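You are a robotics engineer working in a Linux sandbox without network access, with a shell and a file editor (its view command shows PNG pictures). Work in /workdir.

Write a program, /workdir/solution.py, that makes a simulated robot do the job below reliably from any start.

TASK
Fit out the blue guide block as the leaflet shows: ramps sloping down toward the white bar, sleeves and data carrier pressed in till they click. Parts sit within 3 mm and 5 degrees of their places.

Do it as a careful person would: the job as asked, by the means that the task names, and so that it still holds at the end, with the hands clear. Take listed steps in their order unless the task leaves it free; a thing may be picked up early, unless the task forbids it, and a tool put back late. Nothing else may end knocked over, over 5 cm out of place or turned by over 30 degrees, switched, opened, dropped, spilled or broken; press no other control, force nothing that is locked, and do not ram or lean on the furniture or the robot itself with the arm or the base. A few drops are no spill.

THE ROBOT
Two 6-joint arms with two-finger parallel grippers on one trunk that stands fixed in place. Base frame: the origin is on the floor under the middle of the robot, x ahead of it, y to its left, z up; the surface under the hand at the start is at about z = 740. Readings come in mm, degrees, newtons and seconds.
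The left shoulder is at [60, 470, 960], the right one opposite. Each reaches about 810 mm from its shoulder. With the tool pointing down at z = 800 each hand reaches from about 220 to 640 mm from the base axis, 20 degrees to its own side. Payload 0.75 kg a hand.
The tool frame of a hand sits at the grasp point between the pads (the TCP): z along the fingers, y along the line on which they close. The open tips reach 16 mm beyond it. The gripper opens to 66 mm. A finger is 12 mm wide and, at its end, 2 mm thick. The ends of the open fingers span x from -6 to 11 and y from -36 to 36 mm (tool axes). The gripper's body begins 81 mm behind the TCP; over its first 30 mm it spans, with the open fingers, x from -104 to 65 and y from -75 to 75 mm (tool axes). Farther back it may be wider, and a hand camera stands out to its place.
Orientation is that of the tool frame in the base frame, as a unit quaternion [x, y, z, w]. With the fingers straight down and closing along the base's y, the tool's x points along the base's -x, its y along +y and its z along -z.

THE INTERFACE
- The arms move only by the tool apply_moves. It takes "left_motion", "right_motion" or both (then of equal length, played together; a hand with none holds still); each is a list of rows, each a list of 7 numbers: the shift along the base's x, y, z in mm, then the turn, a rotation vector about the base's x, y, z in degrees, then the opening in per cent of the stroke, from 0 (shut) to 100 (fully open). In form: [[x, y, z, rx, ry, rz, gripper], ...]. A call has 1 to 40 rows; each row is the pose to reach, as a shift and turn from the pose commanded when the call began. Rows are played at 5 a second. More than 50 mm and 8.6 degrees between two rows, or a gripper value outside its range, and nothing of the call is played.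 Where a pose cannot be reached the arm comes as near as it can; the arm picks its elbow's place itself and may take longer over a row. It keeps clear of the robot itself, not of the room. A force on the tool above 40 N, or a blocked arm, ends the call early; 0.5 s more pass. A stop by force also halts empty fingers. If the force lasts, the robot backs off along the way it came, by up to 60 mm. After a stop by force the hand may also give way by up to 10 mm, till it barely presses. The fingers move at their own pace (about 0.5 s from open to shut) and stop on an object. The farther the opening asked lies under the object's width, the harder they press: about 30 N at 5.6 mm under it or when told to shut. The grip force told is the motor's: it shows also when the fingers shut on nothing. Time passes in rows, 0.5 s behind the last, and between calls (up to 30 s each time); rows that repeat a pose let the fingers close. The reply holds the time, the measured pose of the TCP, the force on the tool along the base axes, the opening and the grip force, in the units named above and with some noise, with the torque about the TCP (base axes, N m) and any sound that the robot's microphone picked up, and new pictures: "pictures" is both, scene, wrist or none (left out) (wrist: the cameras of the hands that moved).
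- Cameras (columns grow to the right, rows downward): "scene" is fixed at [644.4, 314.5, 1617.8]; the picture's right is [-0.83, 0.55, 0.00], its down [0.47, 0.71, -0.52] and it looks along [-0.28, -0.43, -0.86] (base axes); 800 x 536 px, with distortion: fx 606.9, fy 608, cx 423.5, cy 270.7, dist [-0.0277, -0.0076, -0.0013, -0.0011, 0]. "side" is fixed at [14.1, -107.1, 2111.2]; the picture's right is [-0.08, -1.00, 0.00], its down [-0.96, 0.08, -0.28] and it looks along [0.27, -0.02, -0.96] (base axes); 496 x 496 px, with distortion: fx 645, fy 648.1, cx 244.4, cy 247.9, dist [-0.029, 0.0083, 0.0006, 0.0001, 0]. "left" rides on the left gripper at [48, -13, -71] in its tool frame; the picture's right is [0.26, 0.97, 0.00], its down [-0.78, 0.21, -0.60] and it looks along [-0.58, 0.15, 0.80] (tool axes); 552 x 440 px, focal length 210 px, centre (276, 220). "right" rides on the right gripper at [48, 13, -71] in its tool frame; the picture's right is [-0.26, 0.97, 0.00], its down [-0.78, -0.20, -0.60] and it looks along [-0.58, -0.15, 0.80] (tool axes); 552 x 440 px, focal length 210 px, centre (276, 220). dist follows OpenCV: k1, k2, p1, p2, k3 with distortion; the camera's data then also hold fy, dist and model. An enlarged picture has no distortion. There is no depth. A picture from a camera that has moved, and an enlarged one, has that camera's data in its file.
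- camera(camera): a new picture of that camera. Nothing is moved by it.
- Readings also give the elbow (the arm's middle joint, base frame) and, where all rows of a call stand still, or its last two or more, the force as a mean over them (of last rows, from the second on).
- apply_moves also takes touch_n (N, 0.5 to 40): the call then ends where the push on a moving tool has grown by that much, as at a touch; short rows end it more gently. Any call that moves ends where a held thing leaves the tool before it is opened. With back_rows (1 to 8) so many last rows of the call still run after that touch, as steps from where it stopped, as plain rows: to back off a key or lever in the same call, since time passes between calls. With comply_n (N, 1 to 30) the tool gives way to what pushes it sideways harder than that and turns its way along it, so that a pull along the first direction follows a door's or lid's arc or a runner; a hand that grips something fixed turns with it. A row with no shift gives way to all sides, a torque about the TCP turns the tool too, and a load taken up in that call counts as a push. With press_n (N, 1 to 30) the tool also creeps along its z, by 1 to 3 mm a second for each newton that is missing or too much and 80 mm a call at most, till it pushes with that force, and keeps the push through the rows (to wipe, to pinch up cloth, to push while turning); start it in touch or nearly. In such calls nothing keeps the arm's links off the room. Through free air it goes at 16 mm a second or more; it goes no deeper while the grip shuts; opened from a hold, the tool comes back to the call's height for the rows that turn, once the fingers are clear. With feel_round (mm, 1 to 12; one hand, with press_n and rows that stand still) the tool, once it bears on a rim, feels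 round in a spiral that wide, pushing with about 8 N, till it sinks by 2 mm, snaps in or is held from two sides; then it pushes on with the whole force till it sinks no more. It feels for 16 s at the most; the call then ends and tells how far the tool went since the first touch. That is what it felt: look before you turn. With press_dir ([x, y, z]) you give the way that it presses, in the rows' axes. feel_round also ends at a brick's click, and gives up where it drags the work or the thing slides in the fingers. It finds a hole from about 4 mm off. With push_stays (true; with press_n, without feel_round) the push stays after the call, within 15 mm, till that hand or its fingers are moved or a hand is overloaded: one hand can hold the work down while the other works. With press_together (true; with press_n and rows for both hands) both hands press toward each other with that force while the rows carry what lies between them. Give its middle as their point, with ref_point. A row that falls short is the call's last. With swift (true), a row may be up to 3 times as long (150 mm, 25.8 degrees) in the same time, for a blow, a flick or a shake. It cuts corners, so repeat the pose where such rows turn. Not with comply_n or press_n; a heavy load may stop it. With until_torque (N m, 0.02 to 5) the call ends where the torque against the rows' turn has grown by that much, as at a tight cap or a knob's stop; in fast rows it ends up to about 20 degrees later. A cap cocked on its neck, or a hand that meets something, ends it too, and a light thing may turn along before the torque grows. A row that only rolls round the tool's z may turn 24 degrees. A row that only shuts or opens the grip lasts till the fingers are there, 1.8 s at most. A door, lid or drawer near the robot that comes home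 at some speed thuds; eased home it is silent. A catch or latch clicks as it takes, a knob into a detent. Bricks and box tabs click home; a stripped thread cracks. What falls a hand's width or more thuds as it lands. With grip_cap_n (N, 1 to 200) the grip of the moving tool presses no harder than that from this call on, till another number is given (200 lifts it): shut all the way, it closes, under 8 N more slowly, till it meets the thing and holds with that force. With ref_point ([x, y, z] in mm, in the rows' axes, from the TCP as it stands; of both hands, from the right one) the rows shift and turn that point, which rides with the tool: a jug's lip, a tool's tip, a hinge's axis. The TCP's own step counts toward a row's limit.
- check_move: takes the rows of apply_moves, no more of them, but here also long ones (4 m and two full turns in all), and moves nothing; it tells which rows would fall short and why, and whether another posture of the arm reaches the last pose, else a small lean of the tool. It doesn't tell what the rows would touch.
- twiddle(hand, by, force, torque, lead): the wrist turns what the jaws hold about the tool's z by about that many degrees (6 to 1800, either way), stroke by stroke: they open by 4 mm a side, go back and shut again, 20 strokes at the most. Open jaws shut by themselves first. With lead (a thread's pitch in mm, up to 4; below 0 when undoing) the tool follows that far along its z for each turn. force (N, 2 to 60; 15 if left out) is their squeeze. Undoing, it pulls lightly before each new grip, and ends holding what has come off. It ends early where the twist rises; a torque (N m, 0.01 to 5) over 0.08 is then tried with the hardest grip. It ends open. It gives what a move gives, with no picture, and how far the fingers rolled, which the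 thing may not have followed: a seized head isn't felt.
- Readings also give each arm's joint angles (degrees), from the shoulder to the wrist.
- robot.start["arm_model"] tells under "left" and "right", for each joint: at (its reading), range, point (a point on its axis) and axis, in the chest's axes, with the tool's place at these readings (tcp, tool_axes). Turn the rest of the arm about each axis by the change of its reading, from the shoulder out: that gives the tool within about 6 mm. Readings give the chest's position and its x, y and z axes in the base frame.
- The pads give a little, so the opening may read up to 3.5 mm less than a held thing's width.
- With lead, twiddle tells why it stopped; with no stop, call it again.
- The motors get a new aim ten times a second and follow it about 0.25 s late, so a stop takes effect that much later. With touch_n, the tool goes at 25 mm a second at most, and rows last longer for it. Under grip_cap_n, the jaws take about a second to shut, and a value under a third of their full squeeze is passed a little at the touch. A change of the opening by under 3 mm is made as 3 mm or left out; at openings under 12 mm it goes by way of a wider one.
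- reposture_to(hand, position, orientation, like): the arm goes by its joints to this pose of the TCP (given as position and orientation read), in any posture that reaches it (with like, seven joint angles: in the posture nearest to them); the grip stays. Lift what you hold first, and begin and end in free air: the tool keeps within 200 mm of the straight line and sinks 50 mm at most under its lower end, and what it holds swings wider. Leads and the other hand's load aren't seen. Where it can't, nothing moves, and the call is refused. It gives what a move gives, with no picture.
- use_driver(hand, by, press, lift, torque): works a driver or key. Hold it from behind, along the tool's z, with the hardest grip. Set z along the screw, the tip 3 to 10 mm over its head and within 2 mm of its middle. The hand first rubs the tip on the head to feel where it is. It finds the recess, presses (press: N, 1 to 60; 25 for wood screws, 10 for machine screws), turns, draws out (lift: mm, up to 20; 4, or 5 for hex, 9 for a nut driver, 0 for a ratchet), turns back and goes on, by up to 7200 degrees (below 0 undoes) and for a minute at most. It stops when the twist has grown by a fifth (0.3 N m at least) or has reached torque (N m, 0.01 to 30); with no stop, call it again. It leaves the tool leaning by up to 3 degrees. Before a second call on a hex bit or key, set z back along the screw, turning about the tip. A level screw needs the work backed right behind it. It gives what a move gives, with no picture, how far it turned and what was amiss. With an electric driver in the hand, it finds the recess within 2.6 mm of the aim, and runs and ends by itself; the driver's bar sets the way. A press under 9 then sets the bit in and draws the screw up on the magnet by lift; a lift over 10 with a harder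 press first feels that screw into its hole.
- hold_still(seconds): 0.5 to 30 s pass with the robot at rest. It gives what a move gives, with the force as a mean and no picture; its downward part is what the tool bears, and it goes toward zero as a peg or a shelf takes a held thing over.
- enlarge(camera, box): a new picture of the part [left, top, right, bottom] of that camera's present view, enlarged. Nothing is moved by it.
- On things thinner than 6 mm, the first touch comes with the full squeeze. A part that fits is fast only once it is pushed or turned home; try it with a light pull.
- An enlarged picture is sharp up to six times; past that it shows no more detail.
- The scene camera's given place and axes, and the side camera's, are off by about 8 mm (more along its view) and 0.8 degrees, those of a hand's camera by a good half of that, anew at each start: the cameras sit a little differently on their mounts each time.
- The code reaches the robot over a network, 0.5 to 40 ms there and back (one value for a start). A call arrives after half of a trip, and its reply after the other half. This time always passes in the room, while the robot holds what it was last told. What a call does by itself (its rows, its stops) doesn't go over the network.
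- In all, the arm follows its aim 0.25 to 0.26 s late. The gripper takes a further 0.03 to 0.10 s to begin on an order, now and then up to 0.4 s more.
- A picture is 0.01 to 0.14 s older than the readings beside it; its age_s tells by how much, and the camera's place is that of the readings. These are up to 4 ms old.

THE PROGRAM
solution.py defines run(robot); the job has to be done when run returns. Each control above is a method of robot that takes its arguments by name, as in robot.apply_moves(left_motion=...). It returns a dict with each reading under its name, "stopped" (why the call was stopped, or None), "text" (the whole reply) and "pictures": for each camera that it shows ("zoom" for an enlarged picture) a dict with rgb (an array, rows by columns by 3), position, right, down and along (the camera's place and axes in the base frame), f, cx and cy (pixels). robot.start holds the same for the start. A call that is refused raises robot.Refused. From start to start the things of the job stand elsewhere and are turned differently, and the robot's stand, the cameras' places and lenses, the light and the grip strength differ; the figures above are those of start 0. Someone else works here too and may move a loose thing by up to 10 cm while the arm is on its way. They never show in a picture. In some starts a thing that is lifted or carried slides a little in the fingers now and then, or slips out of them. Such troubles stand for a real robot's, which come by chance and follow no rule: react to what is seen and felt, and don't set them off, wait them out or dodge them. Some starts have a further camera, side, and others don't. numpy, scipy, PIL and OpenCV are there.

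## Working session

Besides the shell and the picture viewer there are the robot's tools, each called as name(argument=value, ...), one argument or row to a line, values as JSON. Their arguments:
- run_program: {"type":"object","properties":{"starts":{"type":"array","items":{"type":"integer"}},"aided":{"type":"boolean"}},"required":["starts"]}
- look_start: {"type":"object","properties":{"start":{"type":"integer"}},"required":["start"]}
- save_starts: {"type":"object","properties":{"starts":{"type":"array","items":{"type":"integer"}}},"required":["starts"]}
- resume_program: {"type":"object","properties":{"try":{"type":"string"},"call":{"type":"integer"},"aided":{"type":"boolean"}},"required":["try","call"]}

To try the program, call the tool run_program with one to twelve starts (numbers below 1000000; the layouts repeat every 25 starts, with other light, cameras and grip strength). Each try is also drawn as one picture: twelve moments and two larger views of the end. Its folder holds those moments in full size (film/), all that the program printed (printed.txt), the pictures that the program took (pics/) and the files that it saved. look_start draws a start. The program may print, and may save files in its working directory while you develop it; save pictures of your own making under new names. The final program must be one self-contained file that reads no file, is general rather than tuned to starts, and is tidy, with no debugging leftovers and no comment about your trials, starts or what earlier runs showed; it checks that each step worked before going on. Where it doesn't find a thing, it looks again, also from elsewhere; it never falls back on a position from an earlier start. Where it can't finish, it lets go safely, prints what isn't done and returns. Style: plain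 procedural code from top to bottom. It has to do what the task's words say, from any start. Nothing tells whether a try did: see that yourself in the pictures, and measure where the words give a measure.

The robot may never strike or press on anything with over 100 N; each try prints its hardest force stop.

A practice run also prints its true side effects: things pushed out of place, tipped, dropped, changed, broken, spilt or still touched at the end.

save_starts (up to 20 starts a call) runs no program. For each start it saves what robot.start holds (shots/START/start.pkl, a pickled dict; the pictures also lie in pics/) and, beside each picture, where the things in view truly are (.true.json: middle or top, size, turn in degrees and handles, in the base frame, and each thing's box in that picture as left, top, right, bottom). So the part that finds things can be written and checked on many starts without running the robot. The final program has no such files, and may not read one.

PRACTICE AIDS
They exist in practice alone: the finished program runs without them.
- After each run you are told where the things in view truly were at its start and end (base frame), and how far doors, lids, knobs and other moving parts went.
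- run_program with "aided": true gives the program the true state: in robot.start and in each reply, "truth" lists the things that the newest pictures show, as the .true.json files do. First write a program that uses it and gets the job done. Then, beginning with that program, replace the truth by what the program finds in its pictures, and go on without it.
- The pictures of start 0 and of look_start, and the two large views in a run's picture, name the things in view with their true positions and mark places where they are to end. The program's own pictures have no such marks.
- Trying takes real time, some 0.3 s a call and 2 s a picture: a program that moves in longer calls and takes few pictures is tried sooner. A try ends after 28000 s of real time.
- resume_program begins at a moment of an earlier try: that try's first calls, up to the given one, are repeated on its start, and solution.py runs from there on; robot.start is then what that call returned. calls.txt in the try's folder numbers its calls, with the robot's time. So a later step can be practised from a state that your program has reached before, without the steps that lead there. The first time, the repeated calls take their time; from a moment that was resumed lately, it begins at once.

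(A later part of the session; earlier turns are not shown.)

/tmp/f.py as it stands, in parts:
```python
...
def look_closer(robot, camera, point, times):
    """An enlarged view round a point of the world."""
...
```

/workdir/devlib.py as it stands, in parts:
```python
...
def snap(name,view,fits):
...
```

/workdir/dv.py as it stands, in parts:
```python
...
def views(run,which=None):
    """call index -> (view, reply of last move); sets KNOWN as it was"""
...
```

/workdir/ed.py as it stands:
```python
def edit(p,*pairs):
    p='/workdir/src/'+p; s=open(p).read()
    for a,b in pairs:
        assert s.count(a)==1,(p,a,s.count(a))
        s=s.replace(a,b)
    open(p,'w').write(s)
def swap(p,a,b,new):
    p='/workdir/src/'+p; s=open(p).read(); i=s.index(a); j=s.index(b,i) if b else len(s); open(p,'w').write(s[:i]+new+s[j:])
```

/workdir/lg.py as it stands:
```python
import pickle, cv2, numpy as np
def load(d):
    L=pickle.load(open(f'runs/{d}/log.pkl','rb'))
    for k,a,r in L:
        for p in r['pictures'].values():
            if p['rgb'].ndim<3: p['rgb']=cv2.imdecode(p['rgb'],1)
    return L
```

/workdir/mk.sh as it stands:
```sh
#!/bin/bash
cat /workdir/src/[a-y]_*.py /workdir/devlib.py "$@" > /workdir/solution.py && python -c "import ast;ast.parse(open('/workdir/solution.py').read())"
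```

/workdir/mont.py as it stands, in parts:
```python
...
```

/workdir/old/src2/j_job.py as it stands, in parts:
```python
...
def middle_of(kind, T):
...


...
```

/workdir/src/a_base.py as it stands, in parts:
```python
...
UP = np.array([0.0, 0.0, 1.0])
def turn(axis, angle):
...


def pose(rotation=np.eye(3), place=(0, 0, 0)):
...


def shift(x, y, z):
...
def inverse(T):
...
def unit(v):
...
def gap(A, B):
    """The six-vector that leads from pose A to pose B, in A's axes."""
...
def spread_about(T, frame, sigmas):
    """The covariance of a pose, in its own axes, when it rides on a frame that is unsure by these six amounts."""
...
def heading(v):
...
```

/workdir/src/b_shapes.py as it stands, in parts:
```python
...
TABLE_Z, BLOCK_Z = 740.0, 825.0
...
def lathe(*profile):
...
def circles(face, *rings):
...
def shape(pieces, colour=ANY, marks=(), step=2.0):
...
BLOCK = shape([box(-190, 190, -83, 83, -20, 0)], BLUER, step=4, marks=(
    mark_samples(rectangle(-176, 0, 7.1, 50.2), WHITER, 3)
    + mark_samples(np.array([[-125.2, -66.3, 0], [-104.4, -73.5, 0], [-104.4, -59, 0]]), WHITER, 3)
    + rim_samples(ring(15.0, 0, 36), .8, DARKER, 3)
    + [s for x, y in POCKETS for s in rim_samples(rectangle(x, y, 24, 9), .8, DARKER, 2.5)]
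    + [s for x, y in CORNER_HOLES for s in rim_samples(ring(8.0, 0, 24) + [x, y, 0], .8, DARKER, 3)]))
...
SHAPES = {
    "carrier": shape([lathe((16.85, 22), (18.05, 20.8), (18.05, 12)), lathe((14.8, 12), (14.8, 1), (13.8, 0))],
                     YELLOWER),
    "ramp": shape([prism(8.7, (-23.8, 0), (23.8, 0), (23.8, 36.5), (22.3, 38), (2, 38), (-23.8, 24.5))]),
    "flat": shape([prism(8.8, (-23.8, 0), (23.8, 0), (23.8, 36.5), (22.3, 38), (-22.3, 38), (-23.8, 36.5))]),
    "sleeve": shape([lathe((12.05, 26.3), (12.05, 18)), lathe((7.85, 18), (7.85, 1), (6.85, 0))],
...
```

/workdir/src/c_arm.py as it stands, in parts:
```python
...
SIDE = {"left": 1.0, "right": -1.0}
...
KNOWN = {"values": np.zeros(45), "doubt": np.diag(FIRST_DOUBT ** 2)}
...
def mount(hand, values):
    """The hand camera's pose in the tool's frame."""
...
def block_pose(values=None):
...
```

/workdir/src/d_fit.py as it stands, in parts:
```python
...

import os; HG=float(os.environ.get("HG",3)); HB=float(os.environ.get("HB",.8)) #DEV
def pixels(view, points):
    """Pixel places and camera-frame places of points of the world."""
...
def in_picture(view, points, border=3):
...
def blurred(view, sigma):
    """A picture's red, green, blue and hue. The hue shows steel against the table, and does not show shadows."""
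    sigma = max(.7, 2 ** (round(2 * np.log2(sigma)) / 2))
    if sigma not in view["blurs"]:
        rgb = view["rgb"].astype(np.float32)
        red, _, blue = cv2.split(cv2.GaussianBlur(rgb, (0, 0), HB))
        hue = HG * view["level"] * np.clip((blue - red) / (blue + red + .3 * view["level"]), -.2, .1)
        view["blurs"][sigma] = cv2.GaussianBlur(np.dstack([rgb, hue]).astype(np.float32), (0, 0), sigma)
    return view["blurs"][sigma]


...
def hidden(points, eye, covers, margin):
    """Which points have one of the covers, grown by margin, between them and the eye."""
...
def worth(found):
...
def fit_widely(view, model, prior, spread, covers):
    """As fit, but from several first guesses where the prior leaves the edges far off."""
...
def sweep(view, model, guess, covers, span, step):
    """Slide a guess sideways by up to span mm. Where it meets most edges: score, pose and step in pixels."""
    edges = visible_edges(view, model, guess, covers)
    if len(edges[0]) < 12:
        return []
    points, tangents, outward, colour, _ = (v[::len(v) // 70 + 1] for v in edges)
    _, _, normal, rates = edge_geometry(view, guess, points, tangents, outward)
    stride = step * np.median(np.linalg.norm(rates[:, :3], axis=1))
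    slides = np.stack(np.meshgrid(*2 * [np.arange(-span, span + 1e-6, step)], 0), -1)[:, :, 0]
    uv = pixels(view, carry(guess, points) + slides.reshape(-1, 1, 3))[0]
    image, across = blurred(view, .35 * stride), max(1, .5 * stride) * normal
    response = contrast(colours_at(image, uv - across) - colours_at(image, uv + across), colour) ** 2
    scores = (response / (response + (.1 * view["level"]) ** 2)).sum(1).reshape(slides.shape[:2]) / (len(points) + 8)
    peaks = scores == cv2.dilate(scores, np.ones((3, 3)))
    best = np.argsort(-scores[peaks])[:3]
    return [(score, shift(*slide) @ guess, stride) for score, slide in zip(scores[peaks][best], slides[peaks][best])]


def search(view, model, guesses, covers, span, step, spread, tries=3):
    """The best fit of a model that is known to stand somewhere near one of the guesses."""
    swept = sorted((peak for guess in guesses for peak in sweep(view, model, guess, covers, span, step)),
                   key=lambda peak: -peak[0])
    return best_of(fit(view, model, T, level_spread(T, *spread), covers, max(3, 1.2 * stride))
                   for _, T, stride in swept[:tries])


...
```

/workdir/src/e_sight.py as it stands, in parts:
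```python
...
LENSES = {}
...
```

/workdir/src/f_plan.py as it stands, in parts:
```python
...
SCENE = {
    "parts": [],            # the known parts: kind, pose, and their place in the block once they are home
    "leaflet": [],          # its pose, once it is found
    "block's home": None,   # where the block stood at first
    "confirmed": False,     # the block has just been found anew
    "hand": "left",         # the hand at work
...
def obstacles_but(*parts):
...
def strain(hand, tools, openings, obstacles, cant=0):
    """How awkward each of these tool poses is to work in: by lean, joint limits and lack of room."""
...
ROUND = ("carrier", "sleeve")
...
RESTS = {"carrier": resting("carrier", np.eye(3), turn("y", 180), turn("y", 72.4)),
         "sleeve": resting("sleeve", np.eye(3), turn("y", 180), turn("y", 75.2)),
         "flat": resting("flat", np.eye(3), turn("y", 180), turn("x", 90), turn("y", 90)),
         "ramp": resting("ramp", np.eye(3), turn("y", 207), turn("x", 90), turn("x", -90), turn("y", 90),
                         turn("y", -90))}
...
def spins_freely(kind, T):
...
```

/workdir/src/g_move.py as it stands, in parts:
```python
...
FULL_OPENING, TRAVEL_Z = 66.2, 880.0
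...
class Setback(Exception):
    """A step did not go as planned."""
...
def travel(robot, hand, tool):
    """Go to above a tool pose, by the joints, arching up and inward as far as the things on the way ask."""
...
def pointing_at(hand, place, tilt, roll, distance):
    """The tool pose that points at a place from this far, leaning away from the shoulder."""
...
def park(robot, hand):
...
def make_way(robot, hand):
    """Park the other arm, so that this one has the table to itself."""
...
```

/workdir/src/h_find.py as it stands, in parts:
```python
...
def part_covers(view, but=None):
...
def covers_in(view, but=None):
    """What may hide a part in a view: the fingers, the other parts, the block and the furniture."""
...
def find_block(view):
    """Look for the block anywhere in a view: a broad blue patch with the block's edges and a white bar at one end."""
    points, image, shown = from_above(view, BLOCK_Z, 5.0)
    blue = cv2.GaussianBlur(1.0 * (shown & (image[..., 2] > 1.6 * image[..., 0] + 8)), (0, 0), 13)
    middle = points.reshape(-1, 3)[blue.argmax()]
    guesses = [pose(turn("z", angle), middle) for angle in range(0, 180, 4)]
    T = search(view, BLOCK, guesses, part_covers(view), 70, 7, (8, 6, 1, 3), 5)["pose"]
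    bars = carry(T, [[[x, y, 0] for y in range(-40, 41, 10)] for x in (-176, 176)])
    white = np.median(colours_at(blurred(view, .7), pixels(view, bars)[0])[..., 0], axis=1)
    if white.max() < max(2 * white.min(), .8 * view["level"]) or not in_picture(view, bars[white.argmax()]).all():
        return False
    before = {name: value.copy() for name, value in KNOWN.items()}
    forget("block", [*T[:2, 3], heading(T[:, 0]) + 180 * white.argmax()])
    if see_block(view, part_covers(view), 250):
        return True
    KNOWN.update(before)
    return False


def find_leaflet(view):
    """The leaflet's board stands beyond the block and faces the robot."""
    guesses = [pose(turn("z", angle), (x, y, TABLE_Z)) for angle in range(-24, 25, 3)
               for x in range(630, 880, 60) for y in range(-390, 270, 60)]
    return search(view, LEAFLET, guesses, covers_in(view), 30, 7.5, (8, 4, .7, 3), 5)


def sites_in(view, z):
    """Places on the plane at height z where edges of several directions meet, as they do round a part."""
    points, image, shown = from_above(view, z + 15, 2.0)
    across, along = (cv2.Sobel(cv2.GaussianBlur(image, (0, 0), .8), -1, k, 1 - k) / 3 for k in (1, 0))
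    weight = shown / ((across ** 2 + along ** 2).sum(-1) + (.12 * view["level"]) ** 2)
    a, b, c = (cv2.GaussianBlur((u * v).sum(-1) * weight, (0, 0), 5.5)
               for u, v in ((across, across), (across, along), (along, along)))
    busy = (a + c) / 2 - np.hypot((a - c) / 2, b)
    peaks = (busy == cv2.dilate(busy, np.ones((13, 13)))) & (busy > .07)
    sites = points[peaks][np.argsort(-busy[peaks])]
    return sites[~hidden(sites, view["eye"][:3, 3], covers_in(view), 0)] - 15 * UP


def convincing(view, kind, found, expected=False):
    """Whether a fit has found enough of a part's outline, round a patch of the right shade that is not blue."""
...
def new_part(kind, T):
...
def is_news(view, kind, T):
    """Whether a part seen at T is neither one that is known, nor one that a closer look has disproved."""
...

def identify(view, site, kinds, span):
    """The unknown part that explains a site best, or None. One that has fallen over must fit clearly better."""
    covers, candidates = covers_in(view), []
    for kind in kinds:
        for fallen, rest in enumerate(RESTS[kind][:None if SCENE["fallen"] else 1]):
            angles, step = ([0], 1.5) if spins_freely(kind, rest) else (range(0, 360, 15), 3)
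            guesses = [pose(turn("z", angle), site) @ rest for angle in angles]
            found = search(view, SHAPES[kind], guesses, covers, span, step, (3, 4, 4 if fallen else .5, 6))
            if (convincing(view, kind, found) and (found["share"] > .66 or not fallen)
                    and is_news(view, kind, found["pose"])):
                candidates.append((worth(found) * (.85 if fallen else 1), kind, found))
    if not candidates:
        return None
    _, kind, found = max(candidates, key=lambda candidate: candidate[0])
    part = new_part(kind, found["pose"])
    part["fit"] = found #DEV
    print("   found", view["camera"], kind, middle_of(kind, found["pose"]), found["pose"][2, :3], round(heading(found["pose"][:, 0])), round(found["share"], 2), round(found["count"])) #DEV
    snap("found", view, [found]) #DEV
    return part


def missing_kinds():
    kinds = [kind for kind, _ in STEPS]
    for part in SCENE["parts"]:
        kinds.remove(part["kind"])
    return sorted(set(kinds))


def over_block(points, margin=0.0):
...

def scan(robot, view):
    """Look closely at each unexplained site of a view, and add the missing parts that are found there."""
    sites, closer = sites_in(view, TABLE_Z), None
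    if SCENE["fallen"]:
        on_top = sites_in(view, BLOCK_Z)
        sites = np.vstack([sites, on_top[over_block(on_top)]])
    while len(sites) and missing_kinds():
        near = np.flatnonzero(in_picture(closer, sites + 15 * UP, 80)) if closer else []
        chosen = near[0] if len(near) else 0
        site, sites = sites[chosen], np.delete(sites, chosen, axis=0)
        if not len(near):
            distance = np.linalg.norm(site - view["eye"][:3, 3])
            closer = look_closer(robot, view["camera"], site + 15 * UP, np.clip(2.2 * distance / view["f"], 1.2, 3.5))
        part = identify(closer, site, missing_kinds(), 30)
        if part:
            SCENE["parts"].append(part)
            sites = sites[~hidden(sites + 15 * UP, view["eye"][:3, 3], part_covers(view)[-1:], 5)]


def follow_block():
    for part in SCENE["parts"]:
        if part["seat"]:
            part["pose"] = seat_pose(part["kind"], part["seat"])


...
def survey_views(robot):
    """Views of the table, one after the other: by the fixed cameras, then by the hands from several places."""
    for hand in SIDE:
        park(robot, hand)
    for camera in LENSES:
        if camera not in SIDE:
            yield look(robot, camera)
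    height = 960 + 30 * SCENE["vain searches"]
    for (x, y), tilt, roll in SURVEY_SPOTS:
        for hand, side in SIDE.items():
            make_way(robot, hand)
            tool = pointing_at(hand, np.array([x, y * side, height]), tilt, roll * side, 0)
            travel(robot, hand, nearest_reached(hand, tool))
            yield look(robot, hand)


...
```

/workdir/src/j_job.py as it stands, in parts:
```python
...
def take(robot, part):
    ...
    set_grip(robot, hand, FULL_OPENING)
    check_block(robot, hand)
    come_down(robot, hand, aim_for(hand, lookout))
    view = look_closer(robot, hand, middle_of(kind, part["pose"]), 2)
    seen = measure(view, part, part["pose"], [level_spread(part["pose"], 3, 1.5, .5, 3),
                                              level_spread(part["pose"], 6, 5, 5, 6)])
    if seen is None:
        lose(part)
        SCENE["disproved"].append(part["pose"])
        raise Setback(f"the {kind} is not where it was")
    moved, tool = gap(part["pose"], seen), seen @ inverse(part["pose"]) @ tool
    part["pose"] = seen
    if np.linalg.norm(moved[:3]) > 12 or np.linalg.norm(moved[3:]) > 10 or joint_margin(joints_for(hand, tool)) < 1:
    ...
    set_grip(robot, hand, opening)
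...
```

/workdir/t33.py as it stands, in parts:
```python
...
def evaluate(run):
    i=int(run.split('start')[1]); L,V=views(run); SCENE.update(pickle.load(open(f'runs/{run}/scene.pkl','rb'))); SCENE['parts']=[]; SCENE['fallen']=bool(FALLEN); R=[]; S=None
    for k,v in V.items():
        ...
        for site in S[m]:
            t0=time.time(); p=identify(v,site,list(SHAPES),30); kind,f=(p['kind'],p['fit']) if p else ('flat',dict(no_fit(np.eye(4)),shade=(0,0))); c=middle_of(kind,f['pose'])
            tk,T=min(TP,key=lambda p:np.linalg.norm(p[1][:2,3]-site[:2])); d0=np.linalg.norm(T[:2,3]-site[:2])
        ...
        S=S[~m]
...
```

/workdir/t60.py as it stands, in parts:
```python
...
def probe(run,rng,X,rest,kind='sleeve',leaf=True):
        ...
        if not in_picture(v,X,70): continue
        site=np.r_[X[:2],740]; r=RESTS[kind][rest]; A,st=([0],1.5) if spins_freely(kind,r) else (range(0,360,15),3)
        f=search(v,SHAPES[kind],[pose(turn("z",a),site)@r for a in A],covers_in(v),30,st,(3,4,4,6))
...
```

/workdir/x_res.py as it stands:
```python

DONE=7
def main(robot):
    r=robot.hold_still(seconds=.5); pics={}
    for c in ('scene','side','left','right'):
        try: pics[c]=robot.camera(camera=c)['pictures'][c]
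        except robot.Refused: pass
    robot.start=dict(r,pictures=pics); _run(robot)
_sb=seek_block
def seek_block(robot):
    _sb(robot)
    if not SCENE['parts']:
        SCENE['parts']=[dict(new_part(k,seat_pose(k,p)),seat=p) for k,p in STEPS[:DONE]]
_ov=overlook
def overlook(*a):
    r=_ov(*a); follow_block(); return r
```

```bash
cd /workdir && export OMP_NUM_THREADS=1 && python - <<'E'
from ed import *
edit('d_fit.py',('import os; HG=float(os.environ.get("HG",3)); HB=float(os.environ.get("HB",.8)) #DEV\n',''),('(0, 0), HB)','(0, 0), .8)'),('hue = HG *','hue = 5 *'))
swap('h_find.py','def identify(','def missing_kinds(','''def identify(view, site, kinds):
    """The unknown part that explains a site best, or None. One that has fallen over must fit clearly better."""
    covers, candidates = covers_in(view), []
    for kind in kinds:
        for fallen, rest in enumerate(RESTS[kind][:None if SCENE["fallen"] else 1]):
            angles = [0] if spins_freely(kind, rest) else range(0, 360, 15)
            guesses = [pose(turn("z", angle), site) @ rest for angle in angles]
            found = search(view, SHAPES[kind], guesses, covers, 30, 1.5 if kind in ROUND else 3,
                           (3, 4, 4 if fallen else .5, 6))
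            if convincing(view, kind, found) and is_news(view, kind, found["pose"]):
                candidates.append(dict(new_part(kind, found["pose"]), worth=worth(found) * (.85 if fallen else 1)))
                candidates[-1]["fit"] = found #DEV
    if candidates: #DEV
        p = max(candidates, key=lambda part: part["worth"]); found = p["fit"] #DEV
        print("   found", view["camera"], p["kind"], middle_of(p["kind"], found["pose"]), found["pose"][2, :3], round(heading(found["pose"][:, 0])), round(found["share"], 2), round(found["count"])) #DEV
        snap("found", view, [found]) #DEV
    return max(candidates, key=lambda part: part["worth"], default=None)


''')
swap('h_find.py','def scan(','def follow_block(','''def viewpoint(place):
    """The hand and the tool pose that have the most room and look most steeply down on a place, or None."""
    choices = [(np.inf, None)]
    for hand, tilt in itertools.product(SIDE, (10, 25, 40, 55)):
        distance = (TRAVEL_Z + 25 - place[2]) / np.cos(np.radians(tilt))
        tools = np.array([pointing_at(hand, place, tilt, roll, distance) for roll in range(-150, 180, 50)])
        sights = unit(place - (tools @ mount(hand, KNOWN["values"]))[:, :3, 3])
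        costs = strain(hand, tools, FULL_OPENING, obstacles_but(), tilt) + 5 * sights[:, 2]
        choices.append((costs.min(), (hand, tools[costs.argmin()])))
    return min(choices, key=lambda choice: choice[0])[1]


def bear_out(robot, part):
    """Look at a supposed part from another side, and add it to the known ones if it is seen from there too."""
    kind, middle = part["kind"], middle_of(part["kind"], part["pose"])
    post = viewpoint(middle)
    if post:
        make_way(robot, post[0])
        travel(robot, *post)
        view = look_closer(robot, post[0], middle, 3)
        found = search(view, SHAPES[kind], [part["pose"]], covers_in(view), 15, 1.5, (3, 4, 4, 6))
        print("   bear", kind, middle, gap(part["pose"], found["pose"]), round(found["share"], 2), round(found["count"]), convincing(view, kind, found, True)) #DEV
        snap("bear", view, [found]) #DEV
        if convincing(view, kind, found, expected=True):
            SCENE["parts"].append(new_part(kind, found["pose"]))
            return
    SCENE["disproved"].append(part["pose"])


def scan(robot, view):
    """Look closely at each unexplained site of a view, and add the missing parts that are found there.

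    When parts may lie anyhow and anywhere, much else looks like one, so the likeliest finds have to be borne out.
    """
    sites, closer, supposed = sites_in(view, TABLE_Z), None, []
    if SCENE["fallen"]:
        on_top = sites_in(view, BLOCK_Z)
        sites = np.vstack([sites, on_top[over_block(on_top)]])
    while len(sites) and missing_kinds():
        near = np.flatnonzero(in_picture(closer, sites + 15 * UP, 80)) if closer else []
        chosen = near[0] if len(near) else 0
        site, sites = sites[chosen], np.delete(sites, chosen, axis=0)
        if not len(near):
            distance = np.linalg.norm(site - view["eye"][:3, 3])
            closer = look_closer(robot, view["camera"], site + 15 * UP, np.clip(2.2 * distance / view["f"], 1.2, 3.5))
        part = identify(closer, site, missing_kinds())
        if part and SCENE["fallen"]:
            supposed.append(part)
        elif part:
            SCENE["parts"].append(part)
            sites = sites[~hidden(sites + 15 * UP, view["eye"][:3, 3], part_covers(view)[-1:], 5)]
    for part in sorted(supposed, key=lambda part: -part["worth"])[:6]:
        if part["kind"] in missing_kinds() and is_news(view, part["kind"], part["pose"]):
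            bear_out(robot, part)


''')
edit('h_find.py',('''    for hand in SIDE:
        park(robot, hand)
    for camera in LENSES:
        if camera not in SIDE:
            yield''','''    for camera in LENSES:
        if camera not in SIDE:
            for hand in SIDE:
                park(robot, hand)
            yield'''))
edit('j_job.py',('''        SCENE["disproved"].append(part["pose"])
        raise Setback(f"the {kind} is not where''','''        SCENE["disproved"].append(part["pose"])
        SCENE["shunned"].append((hand, tool))
        raise Setback(f"the {kind} is not where'''))
E
sed -i 's/identify(v,site,list(SHAPES),30)/identify(v,site,list(SHAPES))/' t33.py; sed -i "s/A,st=(\[0\],1.5) if spins_freely(kind,r) else (range(0,360,15),3)/A,st=([0],1.5) if spins_freely(kind,r) else (range(0,360,15),1.5)/" t60.py; time python t60.py; sed -i "s/SCENE\['parts'\]=\[\]; SCENE\['fallen'\]/SCENE['leaflet']=list(SCENE.get('fixtures',{}).values()); SCENE['parts']=[]; SCENE['fallen']/" t33.py; (F=0 python t33.py 013_start1 013_start6 013_start11 | grep -v found; python t34.py) 2>&1 | cut -c1-200
```

```text
9/40/40/-121 7/56/95/1 11/64/126/2 6/65/126/2 11/59/31/-11 6/36/60/76 4/62/120/-6 10/43/45/-120 11/40/40/-120 7/52/88/1 9/59/119/2 5/69/133/2 38/0/0/-45
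  sites 29.2 13 17
1/80/147 2/64/66 3/72/141 4/71/140 1/84/107 6/84/59 2/83/126 1/76/79 2/65/127 3/72/142 2/81/96 3/78/64 2/85/130
  sites 26.9 10 14
433 0.2740805468438129
OK carrier 16  [0.62 0.67 0.82 0.95] [46.74 46.74 53.82 78.34] [1.05 1.08 1.28 1.37] [0.76 0.76 2.01 6.41]
OK ramp 64  [0.79 0.87 0.97 0.98] [ 60.03  93.25 113.99 130.2 ] [0.23 0.26 0.3  0.41] [0.83 0.99 2.84 7.14]
OK flat 65  [0.69 0.83 0.91 0.98] [ 57.76 103.33 125.54 136.69] [0.85 1.02 1.27 1.79] [ 0.14  0.68  2.51 10.79]
OK sleeve 38  [0.58 0.67 0.74 0.83] [ 80.95 111.05 133.5  151.76] [0.4  0.72 0.86 2.15] [ 0.57  0.68  2.44 12.23]
wrong with high share
start1 129 left [ 544. -574.] carrier 1.0 true carrier 16 3 share 0.8 66 1.11
start11 128 left [450. 140.] ramp 1.0 true ramp 15 -179 share 0.73 70 0.29
start1 53 left [ 452. -456.] sleeve 1.0 true sleeve 19 -64 share 0.68 111 0.77
start1 53 left [ 426. -480.] sleeve 1.0 true sleeve 19 -64 share 0.67 109 0.77
missed 10 of 99
   start1 46 side flat [366. 134.];   start1 54 left ramp [456. 164.];   start1 56 left ramp [606. 156.];   start1 72 left flat [470. 294.];   start1 80 right sleeve [ 334. -380.];   start6 45 side sl
real	0m21.787s
user	0m19.647s
sys	0m2.281s
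```

```bash
cd /workdir && export OMP_NUM_THREADS=1 && cat > t64.py <<'E'
from dv import *
L,V=views('022_start17',[45,52,96,134,154,172,184,220,229,286,329]); X=np.array([731,-224,751.])
M2=shape([lathe((12.05, 26.3), (12.05, 18)), lathe((7.85, 18), (7.85, 1), (6.85, 0))])
M3=shape([lathe((12.05, 26.3), (12.05, 18)), lathe((7.85, 18), (7.85, 1), (6.85, 0))],marks=circles(UP,(4.45, 26.3, 12))+ circles(-UP,(4.45, 0, 12)))
for name,M,st in (('full',SHAPES['sleeve'],1.5),('plain',M2,1.5),('bore',M3,1.5),('bore',M3,2),('plain',M2,3)):
  print(name,st,end=': ')
  for i,v in V.items():
    KNOWN.update(v['known']); SCENE.update(v['scene']); SCENE['leaflet']=[]
    G=[pose(turn('z',a),(731,-224,740))@RESTS['sleeve'][2] for a in range(0,360,15)]
    S=sorted((p for g in G for p in sweep(v,M,g,covers_in(v),30,st)),key=lambda p:-p[0])
    ok=[k for k,p in enumerate(S) if abs(heading(p[1][:,2]))<16 and np.linalg.norm(middle_of('sleeve',p[1])[:2]-[733,-230])<8]
    print(f'{ok[0]}({S[ok[0]][0]*100:.0f}/{S[0][0]*100:.0f})' if ok else '-',end=' ')
  print()
E
python t64.py
```

```text
full 1.5: 3(58/61) 0(67/67) 0(62/62) 0(71/71) 12(61/67) 0(67/67) 3(56/62) 3(55/61) 0(66/66) 0(63/63) 0(64/64) 
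plain 1.5: 0(57/57) 2(58/60) 0(59/59) 0(69/69) 32(57/67) 0(62/62) 3(49/55) 3(50/56) 0(64/64) 0(59/59) 0(65/65) 
bore 1.5: 2(54/56) 2(61/62) 0(60/60) 0(68/68) 18(59/64) 0(62/62) 2(53/57) 3(53/56) 0(64/64) 0(60/60) 0(66/66) 
bore 2: 6(59/61) 1(67/68) 0(63/63) 0(69/69) 8(65/68) 0(68/68) 6(56/65) 4(57/65) 2(66/68) 0(63/63) 0(70/70) 
plain 3: 23(56/66) 2(70/72) 0(68/68) 0(73/73) 42(65/74) 1(72/72) 14(57/64) 11(58/65) 9(66/72) 0(67/67) 0(70/70) 
```

```bash
cd /workdir && export OMP_NUM_THREADS=1 && python - <<'E'
from ed import *
edit('d_fit.py',('spread, tries=3):','spread, tries=6):'))
edit('h_find.py',('(8, 6, 1, 3), 5)','(8, 6, 1, 3))'),('(8, 4, .7, 3), 5)','(8, 4, .7, 3))'))
edit('d_fit.py',('spread, tries=6):','spread):'),('swept[:tries]','swept[:8]'),('np.argsort(-scores[peaks])[:3]','np.argsort(-scores[peaks])[:2]'))
E
python t60.py; sed -i 's/(.1 \* view\["level"\]) \*\* 2)).sum(1).reshape/(.16 * view["level"]) ** 2)).sum(1).reshape/' src/d_fit.py; python t60.py; sed -i 's/(.16 \* view\["level"\]) \*\* 2)).sum(1).reshape/(.1 * view["level"]) ** 2)).sum(1).reshape/' src/d_fit.py; ls t*.py | xargs grep -l "find_block\|find_leaflet" | tr '\n' ' '
```

```text
5/74/131/3 7/56/95/1 11/64/126/2 6/65/126/2 13/90/70/8 7/44/71/48 4/62/120/-6 5/64/116/2 4/66/117/3 7/52/88/1 9/59/119/2 5/69/133/2 7/87/46/8
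  sites 29.2 13 17
1/80/147 2/64/66 3/72/141 4/71/140 1/84/107 6/84/59 2/83/126 1/76/79 2/65/127 3/72/142 2/81/96 3/78/64 2/85/130
  sites 26.9 10 14
5/74/131/3 7/56/95/1 11/64/126/2 6/65/126/2 13/90/70/8 7/76/144/2 4/62/120/-6 5/64/116/2 39/64/112/-122 7/52/88/1 9/59/119/2 5/69/133/2 15/67/21/-29
  sites 29.2 13 17
1/80/147 2/64/66 3/72/141 4/71/140 1/84/107 6/84/59 2/83/126 2/58/60 3/68/132 3/72/142 2/81/96 3/78/63 2/85/130
  sites 26.9 10 14
t32.py 
```

```bash
cd /workdir && ./mk.sh x_res.py && rm -rf runs/022_start17/pics
```

```text
(no output)
```

resume_program(
  try="020_start17",
  call=489,
)

```text
start 17: the program ran to its end; ended at 1687 s after 684 calls; force stops 0; side effects: none; picture: runs/023_start17/film.png
truly, at the start (base frame, mm): guide block middle [466.0, -42.0, 782.0], turned -87.0 degrees; ramp shoe middle [479.0, 263.0, 759.0], turned -124.0 degrees; ramp shoe middle [533.0, 222.0, 759.0], turned -91.0 degrees; flat shoe middle [551.0, 282.0, 759.0], turned -151.0 degrees; flat shoe middle [595.0, 200.0, 759.0], turned 49.0 degrees; bolt sleeve middle [639.0, -227.0, 753.0], turned -63.0 degrees; bolt sleeve middle [485.0, -306.0, 750.0], turned 9.0 degrees; bolt sleeve middle [311.0, -196.0, 753.0], turned 106.0 degrees; bolt sleeve middle [677.0, -416.0, 753.0], turned -38.0 degrees; data carrier middle [309.0, -341.0, 751.0], turned -173.0 degrees
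truly, at the end (base frame, mm): guide block middle [467.0, -42.0, 782.0], turned -87.0 degrees; ramp shoe middle [494.0, 38.0, 824.0], turned -87.0 degrees; ramp shoe middle [430.0, 34.0, 824.0], turned -86.0 degrees; flat shoe middle [439.0, -122.0, 824.0], turned 93.0 degrees; flat shoe middle [504.0, -118.0, 824.0], turned 94.0 degrees; bolt sleeve middle [544.0, -198.0, 821.0], turned -83.0 degrees; bolt sleeve middle [408.0, -206.0, 821.0], turned 37.0 degrees; bolt sleeve middle [389.0, 114.0, 821.0], turned -156.0 degrees; bolt sleeve middle [525.0, 122.0, 821.0], turned 55.0 degrees; data carrier middle [467.0, -42.0, 824.0], turned 160.0 degrees; blue hose plug middle [285.0, 655.0, 747.0], turned 90.0 degrees; green hose plug middle [330.0, 655.0, 747.0], turned 90.0 degrees; red hose plug middle [375.0, 655.0, 747.0], turned 90.0 degrees; yellow hose plug middle [420.0, 655.0, 747.0], turned 90.0 degrees
the block was not made out where it had been; the block was not made out where it had been; the block was not made out where it had been; the sleeve is not where it was; The guide block is fitted out.; wiggles 2 blocked 3 calls 685 pics 390 cpu 281
```

```bash
cd /workdir; grep -c "   found" runs/023_start17/trace.txt; grep -E "bear |take|STEP|Setback|measure|room|slide|BLOCKED|put|block [0-9]+ None" runs/023_start17/trace.txt | sed 's/  */ /g; s/\[ /[/g; s/the sleeve is not where it was/NW/' | sed -E 's/(-?[0-9]{2,})\.[0-9]{0,2}( |\])/\1\2/g' | cut -c1-100 | head -64
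```

```text
30
 bear sleeve [388 32 839] [-1.22 -8.52 4.37 -0.81 5.96 -1.18] 0.38 61 False
 bear sleeve [491 -311 750] [0.02 2.28 0.62 0.45 0.96 0.15] 0.67 117 True
 bear sleeve [737 -228 751 ] [2.63 -4.64 -3.82 2.19 1.07 -0.22] 0.46 44 False
 bear sleeve [390 12 838] [5.88 2.26 1.97 0.62 3.08 0.72] 0.36 53 False
 bear sleeve [413 0.22 837] [-4.08 -11 11 -0.6 1.31 -0.34] 0.48 73 False
 bear sleeve [205 -24 747] [2.19 -12 -5.08 -2.85 0.24 0.23] 0.29 42 False
 bear sleeve [232 -284 747] [1.06 8.03 12 0.6 0.19 -0.15] 0.27 45 False
 bear sleeve [435 45 838] [4.44 1.02 9.02 -3.92 -2.5 1.23] 0.26 36 False
 bear sleeve [749 -232 754] [-3.28 -0.04 -8.61 0.86 -0.85 0.12] 0.29 56 False
 bear sleeve [209 -473 753] [-7. 12 -15 4.28 -2.19 -0.43] 0.17 30 False
 bear sleeve [259 604 750] [0.17 -8.14 9.1 0.1 0.35 -0.05] 0.28 25 False
 bear sleeve [391 -13 836] [-3.15 8.86 -0.49 -1.09 -2.39 0.37] 0.3 55 False
 bear sleeve [448 -523 751] [15 -10 -2.24 0.6 -3.24 0.75] 0.1 17 False
 bear sleeve [568 -513 752] [3.08 10 2.36 0.32 -1.98 0.45] 0.1 15 False
 bear sleeve [592 -507 753] [13 14 4.44 -0.6 0.63 -0.14] 0.08 13 False
 bear sleeve [513 -141 836] [8.05 9.07 1.58 -0.16 -2.07 0.69] 0.21 23 False
 bear sleeve [299 556 753] [7.48 -9.32 4.15 2.18 -0.09 -0.51] 0.09 17 False
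 bear sleeve [340 560 753 ] [0.11 -6.96 1.1 -1.25 -1.42 -0.28] 0.07 12 False
STEP sleeve (160, -68) 433
 measure sleeve [0.03 0.01 9.01 0.52 -0.94 0.01] 0.15 24 [1.05 0.67] False
 bear sleeve [548 4.73 837] [1.07 -11 4.04 2.95 0.28 -0.49] 0.13 25 False
 bear sleeve [735 -229 751] [-1.43 0.1 -2.99 0.46 1.44 -0.03] 0.71 77 True
 take right 7.7 0.3 [488 -324 747] tilt 2 cam 0.04 24 (0, 0) [21 39 88 0.55 53 -59]
 measure sleeve [-0.33 2.83 -2.73 0.34 -0.14 -0.07] 0.82 80 [0.9 -0.02] True
 put 63 [144 -32 7.33]
 measure sleeve [0.52 -1.31 0.32 1.03 0.52 0.75] 0.73 78 [0.36 0.06] True
 take right 4.6 1.4 [447 -194 832] tilt 30 cam 0.5 24 (0, 0) [46 50 55 -18 96 -40]
 measure sleeve [1.26 0.21 2.75 -1.24 -0.15 0.33] 0.85 161 [0.77 0.01] True
 put 0 [160 -68 -12]
 measure sleeve [-1.3 -0.21 -0.23 2.87 -0.36 -0.73] 0.78 133 [0.77 0.05] True
 block 215 None
Setback: the block was not made out where it had been
 put 0 [160 -68 -12]
 measure sleeve [1.87 -0.37 -1.06 -0.22 0.13 0.01] 0.74 128 [0.63 -0.02] True
 block 237 None
 BLOCKED
 put 0 [160 -68 -12]
 measure sleeve [0.47 -0.23 0.27 -0.3 0.51 -0.01] 0.75 125 [0.65 -0.02] True
 block 256 None
Setback: the block was not made out where it had been
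 put 0 [160 -68 -12]
 measure sleeve [-0.29 -0.01 -0.28 -0.19 0.24 -0. ] 0.71 120 [0.66 -0.03] True
 block 236 None
 BLOCKED
 put 0 [160 -68 -12]
 measure sleeve [-0. -0.13 0.66 -0.39 0.16 0. ] 0.72 121 [0.66 -0.04] True
 block 228 None
Setback: the block was not made out where it had been
 put 0 [160 -68 -12]
 measure sleeve [-0.27 -0.01 -0.24 -0.07 0.18 0. ] 0.72 125 [0.66 -0.03] True
 block 240 None
 BLOCKED
 put 0 [160 -68 -12]
 measure sleeve [-0.21 -0.12 0.66 -0.42 0.36 -0. ] 0.71 120 [0.64 -0.03] True
 measure sleeve [0.29 0.34 -0.61 0.18 0.55 0.01] 0.89 116 [0.84 -0.02] True
STEP sleeve (160, 68) 575
 take right 20 8.2 [719 -230 748] tilt 45 cam -0.69 15 (0, 0) [21 64 50 -13 21 36]
 block 0 None
 measure sleeve [2.19 -2.42 -4.54 0.36 -0.66 -0.08] 0.81 151 [0.91 -0.02] True
 put 76 [143 6.36 7.33]
 measure sleeve [0.24 -1.86 0.94 0.1 0.47 -0.01] 0.84 107 [0.51 0.09] True
 take right 4.7 1.5 [484 -192 831] tilt 30 cam 0.5 24 (0, 0) [47 43 69 -27 77 -62]
 measure sleeve [-9.04 7.05 -1.1 -2.67 -9.43 0.46] 0.24 43 [0.81 0.05] False
Setback: NW
```

```bash
cd /workdir && ls runs/023_start17/dbg*bear* | sed 's/.*dbg_//; s/_bear.jpg//' | tr '\n' ' '; ls runs/023_start17/dbg*block* | sed 's/.*dbg_//' | tr '\n' ' '; python - <<'E'
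import cv2,glob,numpy as np
B=sorted(glob.glob('runs/023_start17/dbg*bear*')); K=sorted(glob.glob('runs/023_start17/dbg*block*'))
ims=[cv2.resize(cv2.imread(f),(480,382),interpolation=cv2.INTER_AREA) for f in (B[2],B[8],B[19])]
cv2.imwrite('my/a.png',np.vstack([np.hstack(ims),np.hstack([cv2.resize(cv2.imread(f),(720,574)) for f in K[:2]])]))
E
```

```text
214 218 222 226 240 242 245 263 309 335 389 392 403 405 407 411 430 432 453 471 621 505_block.jpg 514_block.jpg 522_block.jpg 530_block.jpg 537_block.jpg 545_block.jpg 
```

View /workdir/my/a.png

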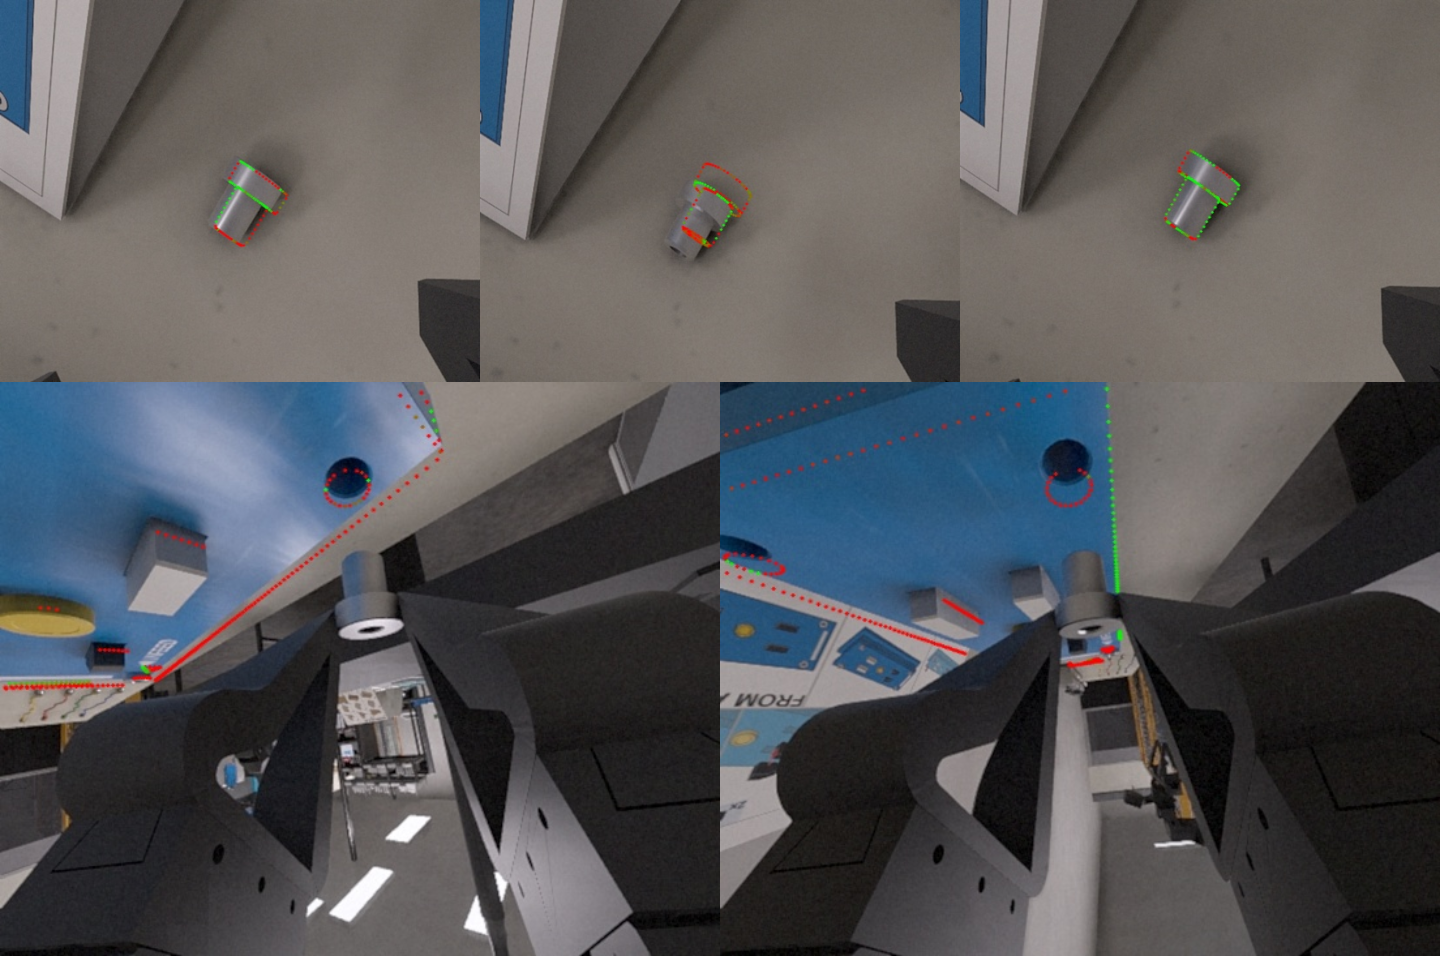

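```bash
cd /workdir && export OMP_NUM_THREADS=1 && cat > t65.py <<'E'
from dv import *
import sys
L,V=views('023_start17'); last=None
for i,v in V.items():
    k=v['known']['values']
    if L[i][0]=='camera' and (last is None or abs(k-last)[np.r_[0:3,18:33]].max()>.7):
        print(i,v['camera'][:2],k[:3].round(1),k[18:30].round(1),np.sqrt(np.diag(v['known']['doubt']))[18:24].round(2)); last=k
for i in (505,514,522,530,537):
    v=V[i]; KNOWN.update(v['known']); SCENE.update(v['scene']); B=block_pose()
    f=fit_widely(v,BLOCK,B,spread_about(B,v['eye'],[3,3,3,.8,.8,.8]),part_covers(v)); print(i,v['joints'].round(),gap(v['eye'],B@inverse(f['pose'])@v['eye']),round(f['share'],2),round(f['count']))
E
python t65.py | sed 's/  */ /g'
```

```text
2 sc [0. 0. 0.] [0. 0. 0. 0. 0. 0. 0. 0. 0. 0. 0. 0.] [1. 1. 1. 3. 3. 3.]
12 le [447.1 -57.3 272.3] [0. 0. 0. 0. 0. 0. 0. 0. 0. 0. 0. 0.] [1. 1. 1. 3. 3. 3.]
14 le [457.2 -53.4 272.6] [0. 0. 0. 0. 0. 0. 0. 0. 0. 0. 0. 0.] [1. 1. 1. 3. 3. 3.]
17 le [458.2 -51.9 272.6] [0. 0. 0. 0. 0. 0. 0. 0. 0. 0. 0. 0.] [1. 1. 1. 3. 3. 3.]
22 le [458.9 -51.8 272.6] [0. 0. 0. 0. 0. 0. 0. 0. 0. 0. 0. 0.] [1. 1. 1. 3. 3. 3.]
29 ri [464.3 -47.7 273. ] [ 0.2 -0.6 0.2 -2.7 0.1 -3.2 -1.6 -1. 0. -0.5 -1. -3.3] [0.69 0.72 0.8 0.73 0.91 1.17]
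32 ri [467.7 -46. 273.2] [ 1.1 -0.6 0.5 -3. -0.2 -2.6 -3.2 -1. -0.4 -7.4 3.5 1.8] [0.56 0.51 0.76 0.4 0.74 0.93]
34 ri [471.5 -49.1 273.6] [ 0.6 -1. 1.6 -4.2 -1.1 -2.8 -3.7 4.2 2.8 -10.7 0.4 1.2] [0.39 0.49 0.58 0.26 0.38 0.66]
39 ri [476.1 -48. 274.1] [ -0.3 -0.5 1.1 -3.3 -1.4 -4.6 -4.3 6. 2.8 -10.5 0.4 1. ] [0.33 0.46 0.53 0.16 0.28 0.5 ]
41 sc [474.3 -49.2 274. ] [-0.3 -0.7 1.3 -3.2 -1.5 -4.6 -2.9 6.8 -0.5 -9.7 3.3 -2.3] [0.32 0.4 0.49 0.15 0.27 0.48]
62 le [473.6 -50.2 273.9] [-0.4 -0.7 1.4 -3.3 -1.5 -4.6 -4.2 6.7 -0.4 -9.7 3.3 -2.3] [0.3 0.39 0.48 0.15 0.27 0.48]
86 le [473. -49.4 273.8] [-0.3 -0.7 1.3 -3. -1.5 -4.6 -4.1 5.7 -2. -8.2 4. -3.3] [0.29 0.38 0.48 0.13 0.25 0.47]
157 le [472.7 -47.5 273.6] [-0. 0. 0.6 -3. -1.5 -4.1 -4.4 3.7 0.3 -7.4 3.4 -4.1] [0.28 0.32 0.41 0.13 0.24 0.46]
178 le [472.2 -47.2 273.6] [ 0.1 0.3 0.3 -3. -1.4 -4. -4.3 3.4 -1.2 -7.5 4.8 -5.9] [0.26 0.23 0.33 0.1 0.24 0.43]
284 le [471.8 -47.2 273.5] [ 0.1 0.2 0.3 -3. -1.4 -3.8 -4.1 2.9 -2.1 -6.7 5.4 -6.3] [0.26 0.22 0.32 0.09 0.23 0.43]
314 le [471.6 -47.1 273.5] [ 0.2 0.2 0.4 -2.9 -1.4 -3.8 -4.2 2.6 -1.1 -6.7 4.9 -5.5] [0.25 0.21 0.31 0.08 0.23 0.42]
363 le [470.8 -46.9 273.4] [ 0.3 0.3 0.4 -2.9 -1.5 -3.7 -4. 1.9 -0.3 -6.3 4.6 -5.8] [0.25 0.19 0.29 0.08 0.23 0.41]
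434 le [470.6 -47.1 273.4] [ 0.3 0.4 0.4 -2.8 -1.5 -3.7 -3.8 2.1 -0.4 -6.2 5.3 -6.6] [0.25 0.15 0.23 0.07 0.22 0.41]
486 ri [470.2 -48.6 273.2] [ 0.2 0.3 0.4 -2.8 -1.3 -3.7 -3.7 2.2 -0.9 -6.2 5.6 -6.9] [0.24 0.14 0.22 0.06 0.21 0.41]
493 ri [471.1 -48. 273.3] [ 0.2 0.3 0.4 -2.8 -1.3 -3.6 -3.7 2.2 -0.7 -6.2 5.6 -6.9] [0.24 0.14 0.22 0.06 0.21 0.4 ]
505 ri [471.6 -45.6 273.3] [ 0.2 0.4 0.3 -2.7 -1.4 -3.7 -3.9 2.1 0.2 -6.3 5.4 -6.4] [0.24 0.12 0.21 0.06 0.2 0.4 ]
514 ri [469.4 -47. 273.2] [ 0.2 0.4 0.3 -2.7 -1.4 -3.7 -3.9 2. 0.9 -6.3 5.1 -5.9] [0.24 0.12 0.21 0.06 0.2 0.4 ]
530 ri [468.7 -48.1 273.1] [ 0.2 0.4 0.4 -2.7 -1.4 -3.7 -3.8 1.9 0.9 -6.2 5.1 -5.9] [0.24 0.12 0.21 0.05 0.2 0.4 ]
561 ri [470. -47.2 273.3] [ 0.1 0.3 -0.3 -2.6 -0.6 -3.8 -4.7 1.9 -3.1 -6.5 5.3 -5.6] [0.24 0.11 0.17 0.05 0.14 0.4 ]
578 ri [470.2 -47.9 273.3] [ 0. 0.2 -0.5 -2.5 -0.3 -3.9 -5. 1.9 -3.9 -6.5 5.3 -5.2] [0.24 0.11 0.16 0.05 0.12 0.4 ]
599 ri [469.9 -49.5 273.3] [ 0. 0.2 -0.4 -2.5 -0.3 -3.9 -4.9 2. -3.9 -6.5 5.3 -5.1] [0.24 0.11 0.15 0.05 0.12 0.4 ]
603 ri [471.2 -46.1 273.3] [ 0. 0.2 -0.4 -2.5 -0.4 -3.9 -5. 1.9 -2.8 -6.5 5. -4.4] [0.24 0.1 0.14 0.04 0.11 0.4 ]
636 ri [467.5 -44.4 273.1] [ 0. 0.2 -0.4 -2.4 -0.4 -3.9 -5. 1.7 -2.8 -6.3 5. -4.3] [0.24 0.1 0.14 0.04 0.11 0.4 ]
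650 ri [467. -45.8 273. ] [ 0. 0.2 -0.4 -2.4 -0.3 -3.9 -4.9 1.6 -2.6 -6.3 4.8 -4. ] [0.24 0.1 0.13 0.04 0.1 0.4 ]
678 ri [466.5 -46.8 273.2] [ 0. 0.2 -0.4 -2.3 -0.3 -3.8 -4.9 1.5 -2.8 -6.1 4.9 -4.2] [0.24 0.1 0.12 0.04 0.09 0.4 ]
682 ri [467. -47.6 273.3] [ 0. 0.2 -0.4 -2.3 -0.3 -3.8 -4.8 1.5 -2.9 -6. 4.9 -4.3] [0.24 0.1 0.12 0.04 0.09 0.4 ]
505 [ 22. 41. 72. 35. 99. -132.] [ 0.19 5.87 0.68 0.06 0.57 -0.88] 0.79 199
514 [ 19. 18. 113. 63. 51. -115.] [-0.75 4.76 3.39 -0.78 0.38 -0.02] 0.68 162
522 [ 18. 18. 113. 63. 52. -115.] [-0.86 5.08 3.38 -0.75 0.37 -0.08] 0.7 180
530 [ 18. 18. 114. 64. 53. -115.] [-0.25 4.86 2.63 -0.81 0.37 -0.06] 0.68 165
537 [ 18. 18. 114. 64. 53. -116.] [ 0.02 4.65 2.48 -0.89 0.39 -0.11] 0.7 153
```

```bash
cd /workdir && export OMP_NUM_THREADS=1 && cat > t66.py <<'E'
from dv import *
import re
T=open('runs/023_start17/trace.txt').read()
B=[(int(m[2]),np.array(m[1].split(),float)) for m in re.finditer(r'bear sleeve \[(.*?)\].*\n *@ (\d+)',T)]
F=[(np.array(m[1].split(),float),np.array(m[2].split(),float),float(m[3])) for m in re.finditer(r'found \w+ sleeve \[(.*?)\] \[(.*?)\] (\S+) ',T)]
L,V=views('023_start17',[b[0] for b in B]); kind='sleeve'
for A,Z in (((0,),(0,)),((0,-10,10),(0,-5,5)),((0,-10,10),(0,))):
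  for i,mid in B:
    _,row,hd=min(F,key=lambda f:np.linalg.norm(f[0]-mid)); v=V[i]; KNOWN.update(v['known']); SCENE.update(v['scene'])
    rest=max(RESTS[kind],key=lambda r:-abs(r[2,2]-row[2])); T0=pose(turn('z',hd-heading(rest[:,0])))@rest; T0=shift(*(mid-middle_of(kind,T0)))@T0
    G=[pose(turn('z',a),mid+z*UP)@shift(*-mid)@T0 for a in A for z in Z]
    f=search(v,SHAPES[kind],G,covers_in(v),18,1.5,(3,4,4,6)); print(f"{'*' if mid[0]>700 or i==218 else ''}{f['share']*100:.0f}/{f['count']:.0f}",end=' ')
  print()
E
python t66.py; for r in runs/017* runs/018* runs/021*; do echo -n "$(grep -cE 'block ([3-9][0-9]|[0-9]{3}) None' $r/trace.txt)/$(grep -c '   block ' $r/trace.txt) "; done
```

```text
38/61 *69/118 *76/73 41/64 47/73 27/44 24/45 19/35 *63/101 19/34 37/56 33/59 10/17 10/17 10/15 23/24 8/13 6/10 12/22 *70/76 78/141 
45/68 *69/119 *76/73 42/65 47/73 29/46 28/52 24/46 *68/125 19/34 37/56 43/69 12/19 11/18 10/15 23/25 9/14 7/11 14/24 *71/77 79/144 
38/61 *69/118 *76/73 41/64 47/73 27/48 28/52 29/35 *63/101 20/36 37/56 36/61 12/19 11/18 10/15 24/24 8/13 7/10 13/24 *71/77 79/144 
0/34 0/34 0/31 0/31 0/34 0/39 0/41 0/50 0/48 0/46 0/36 
```

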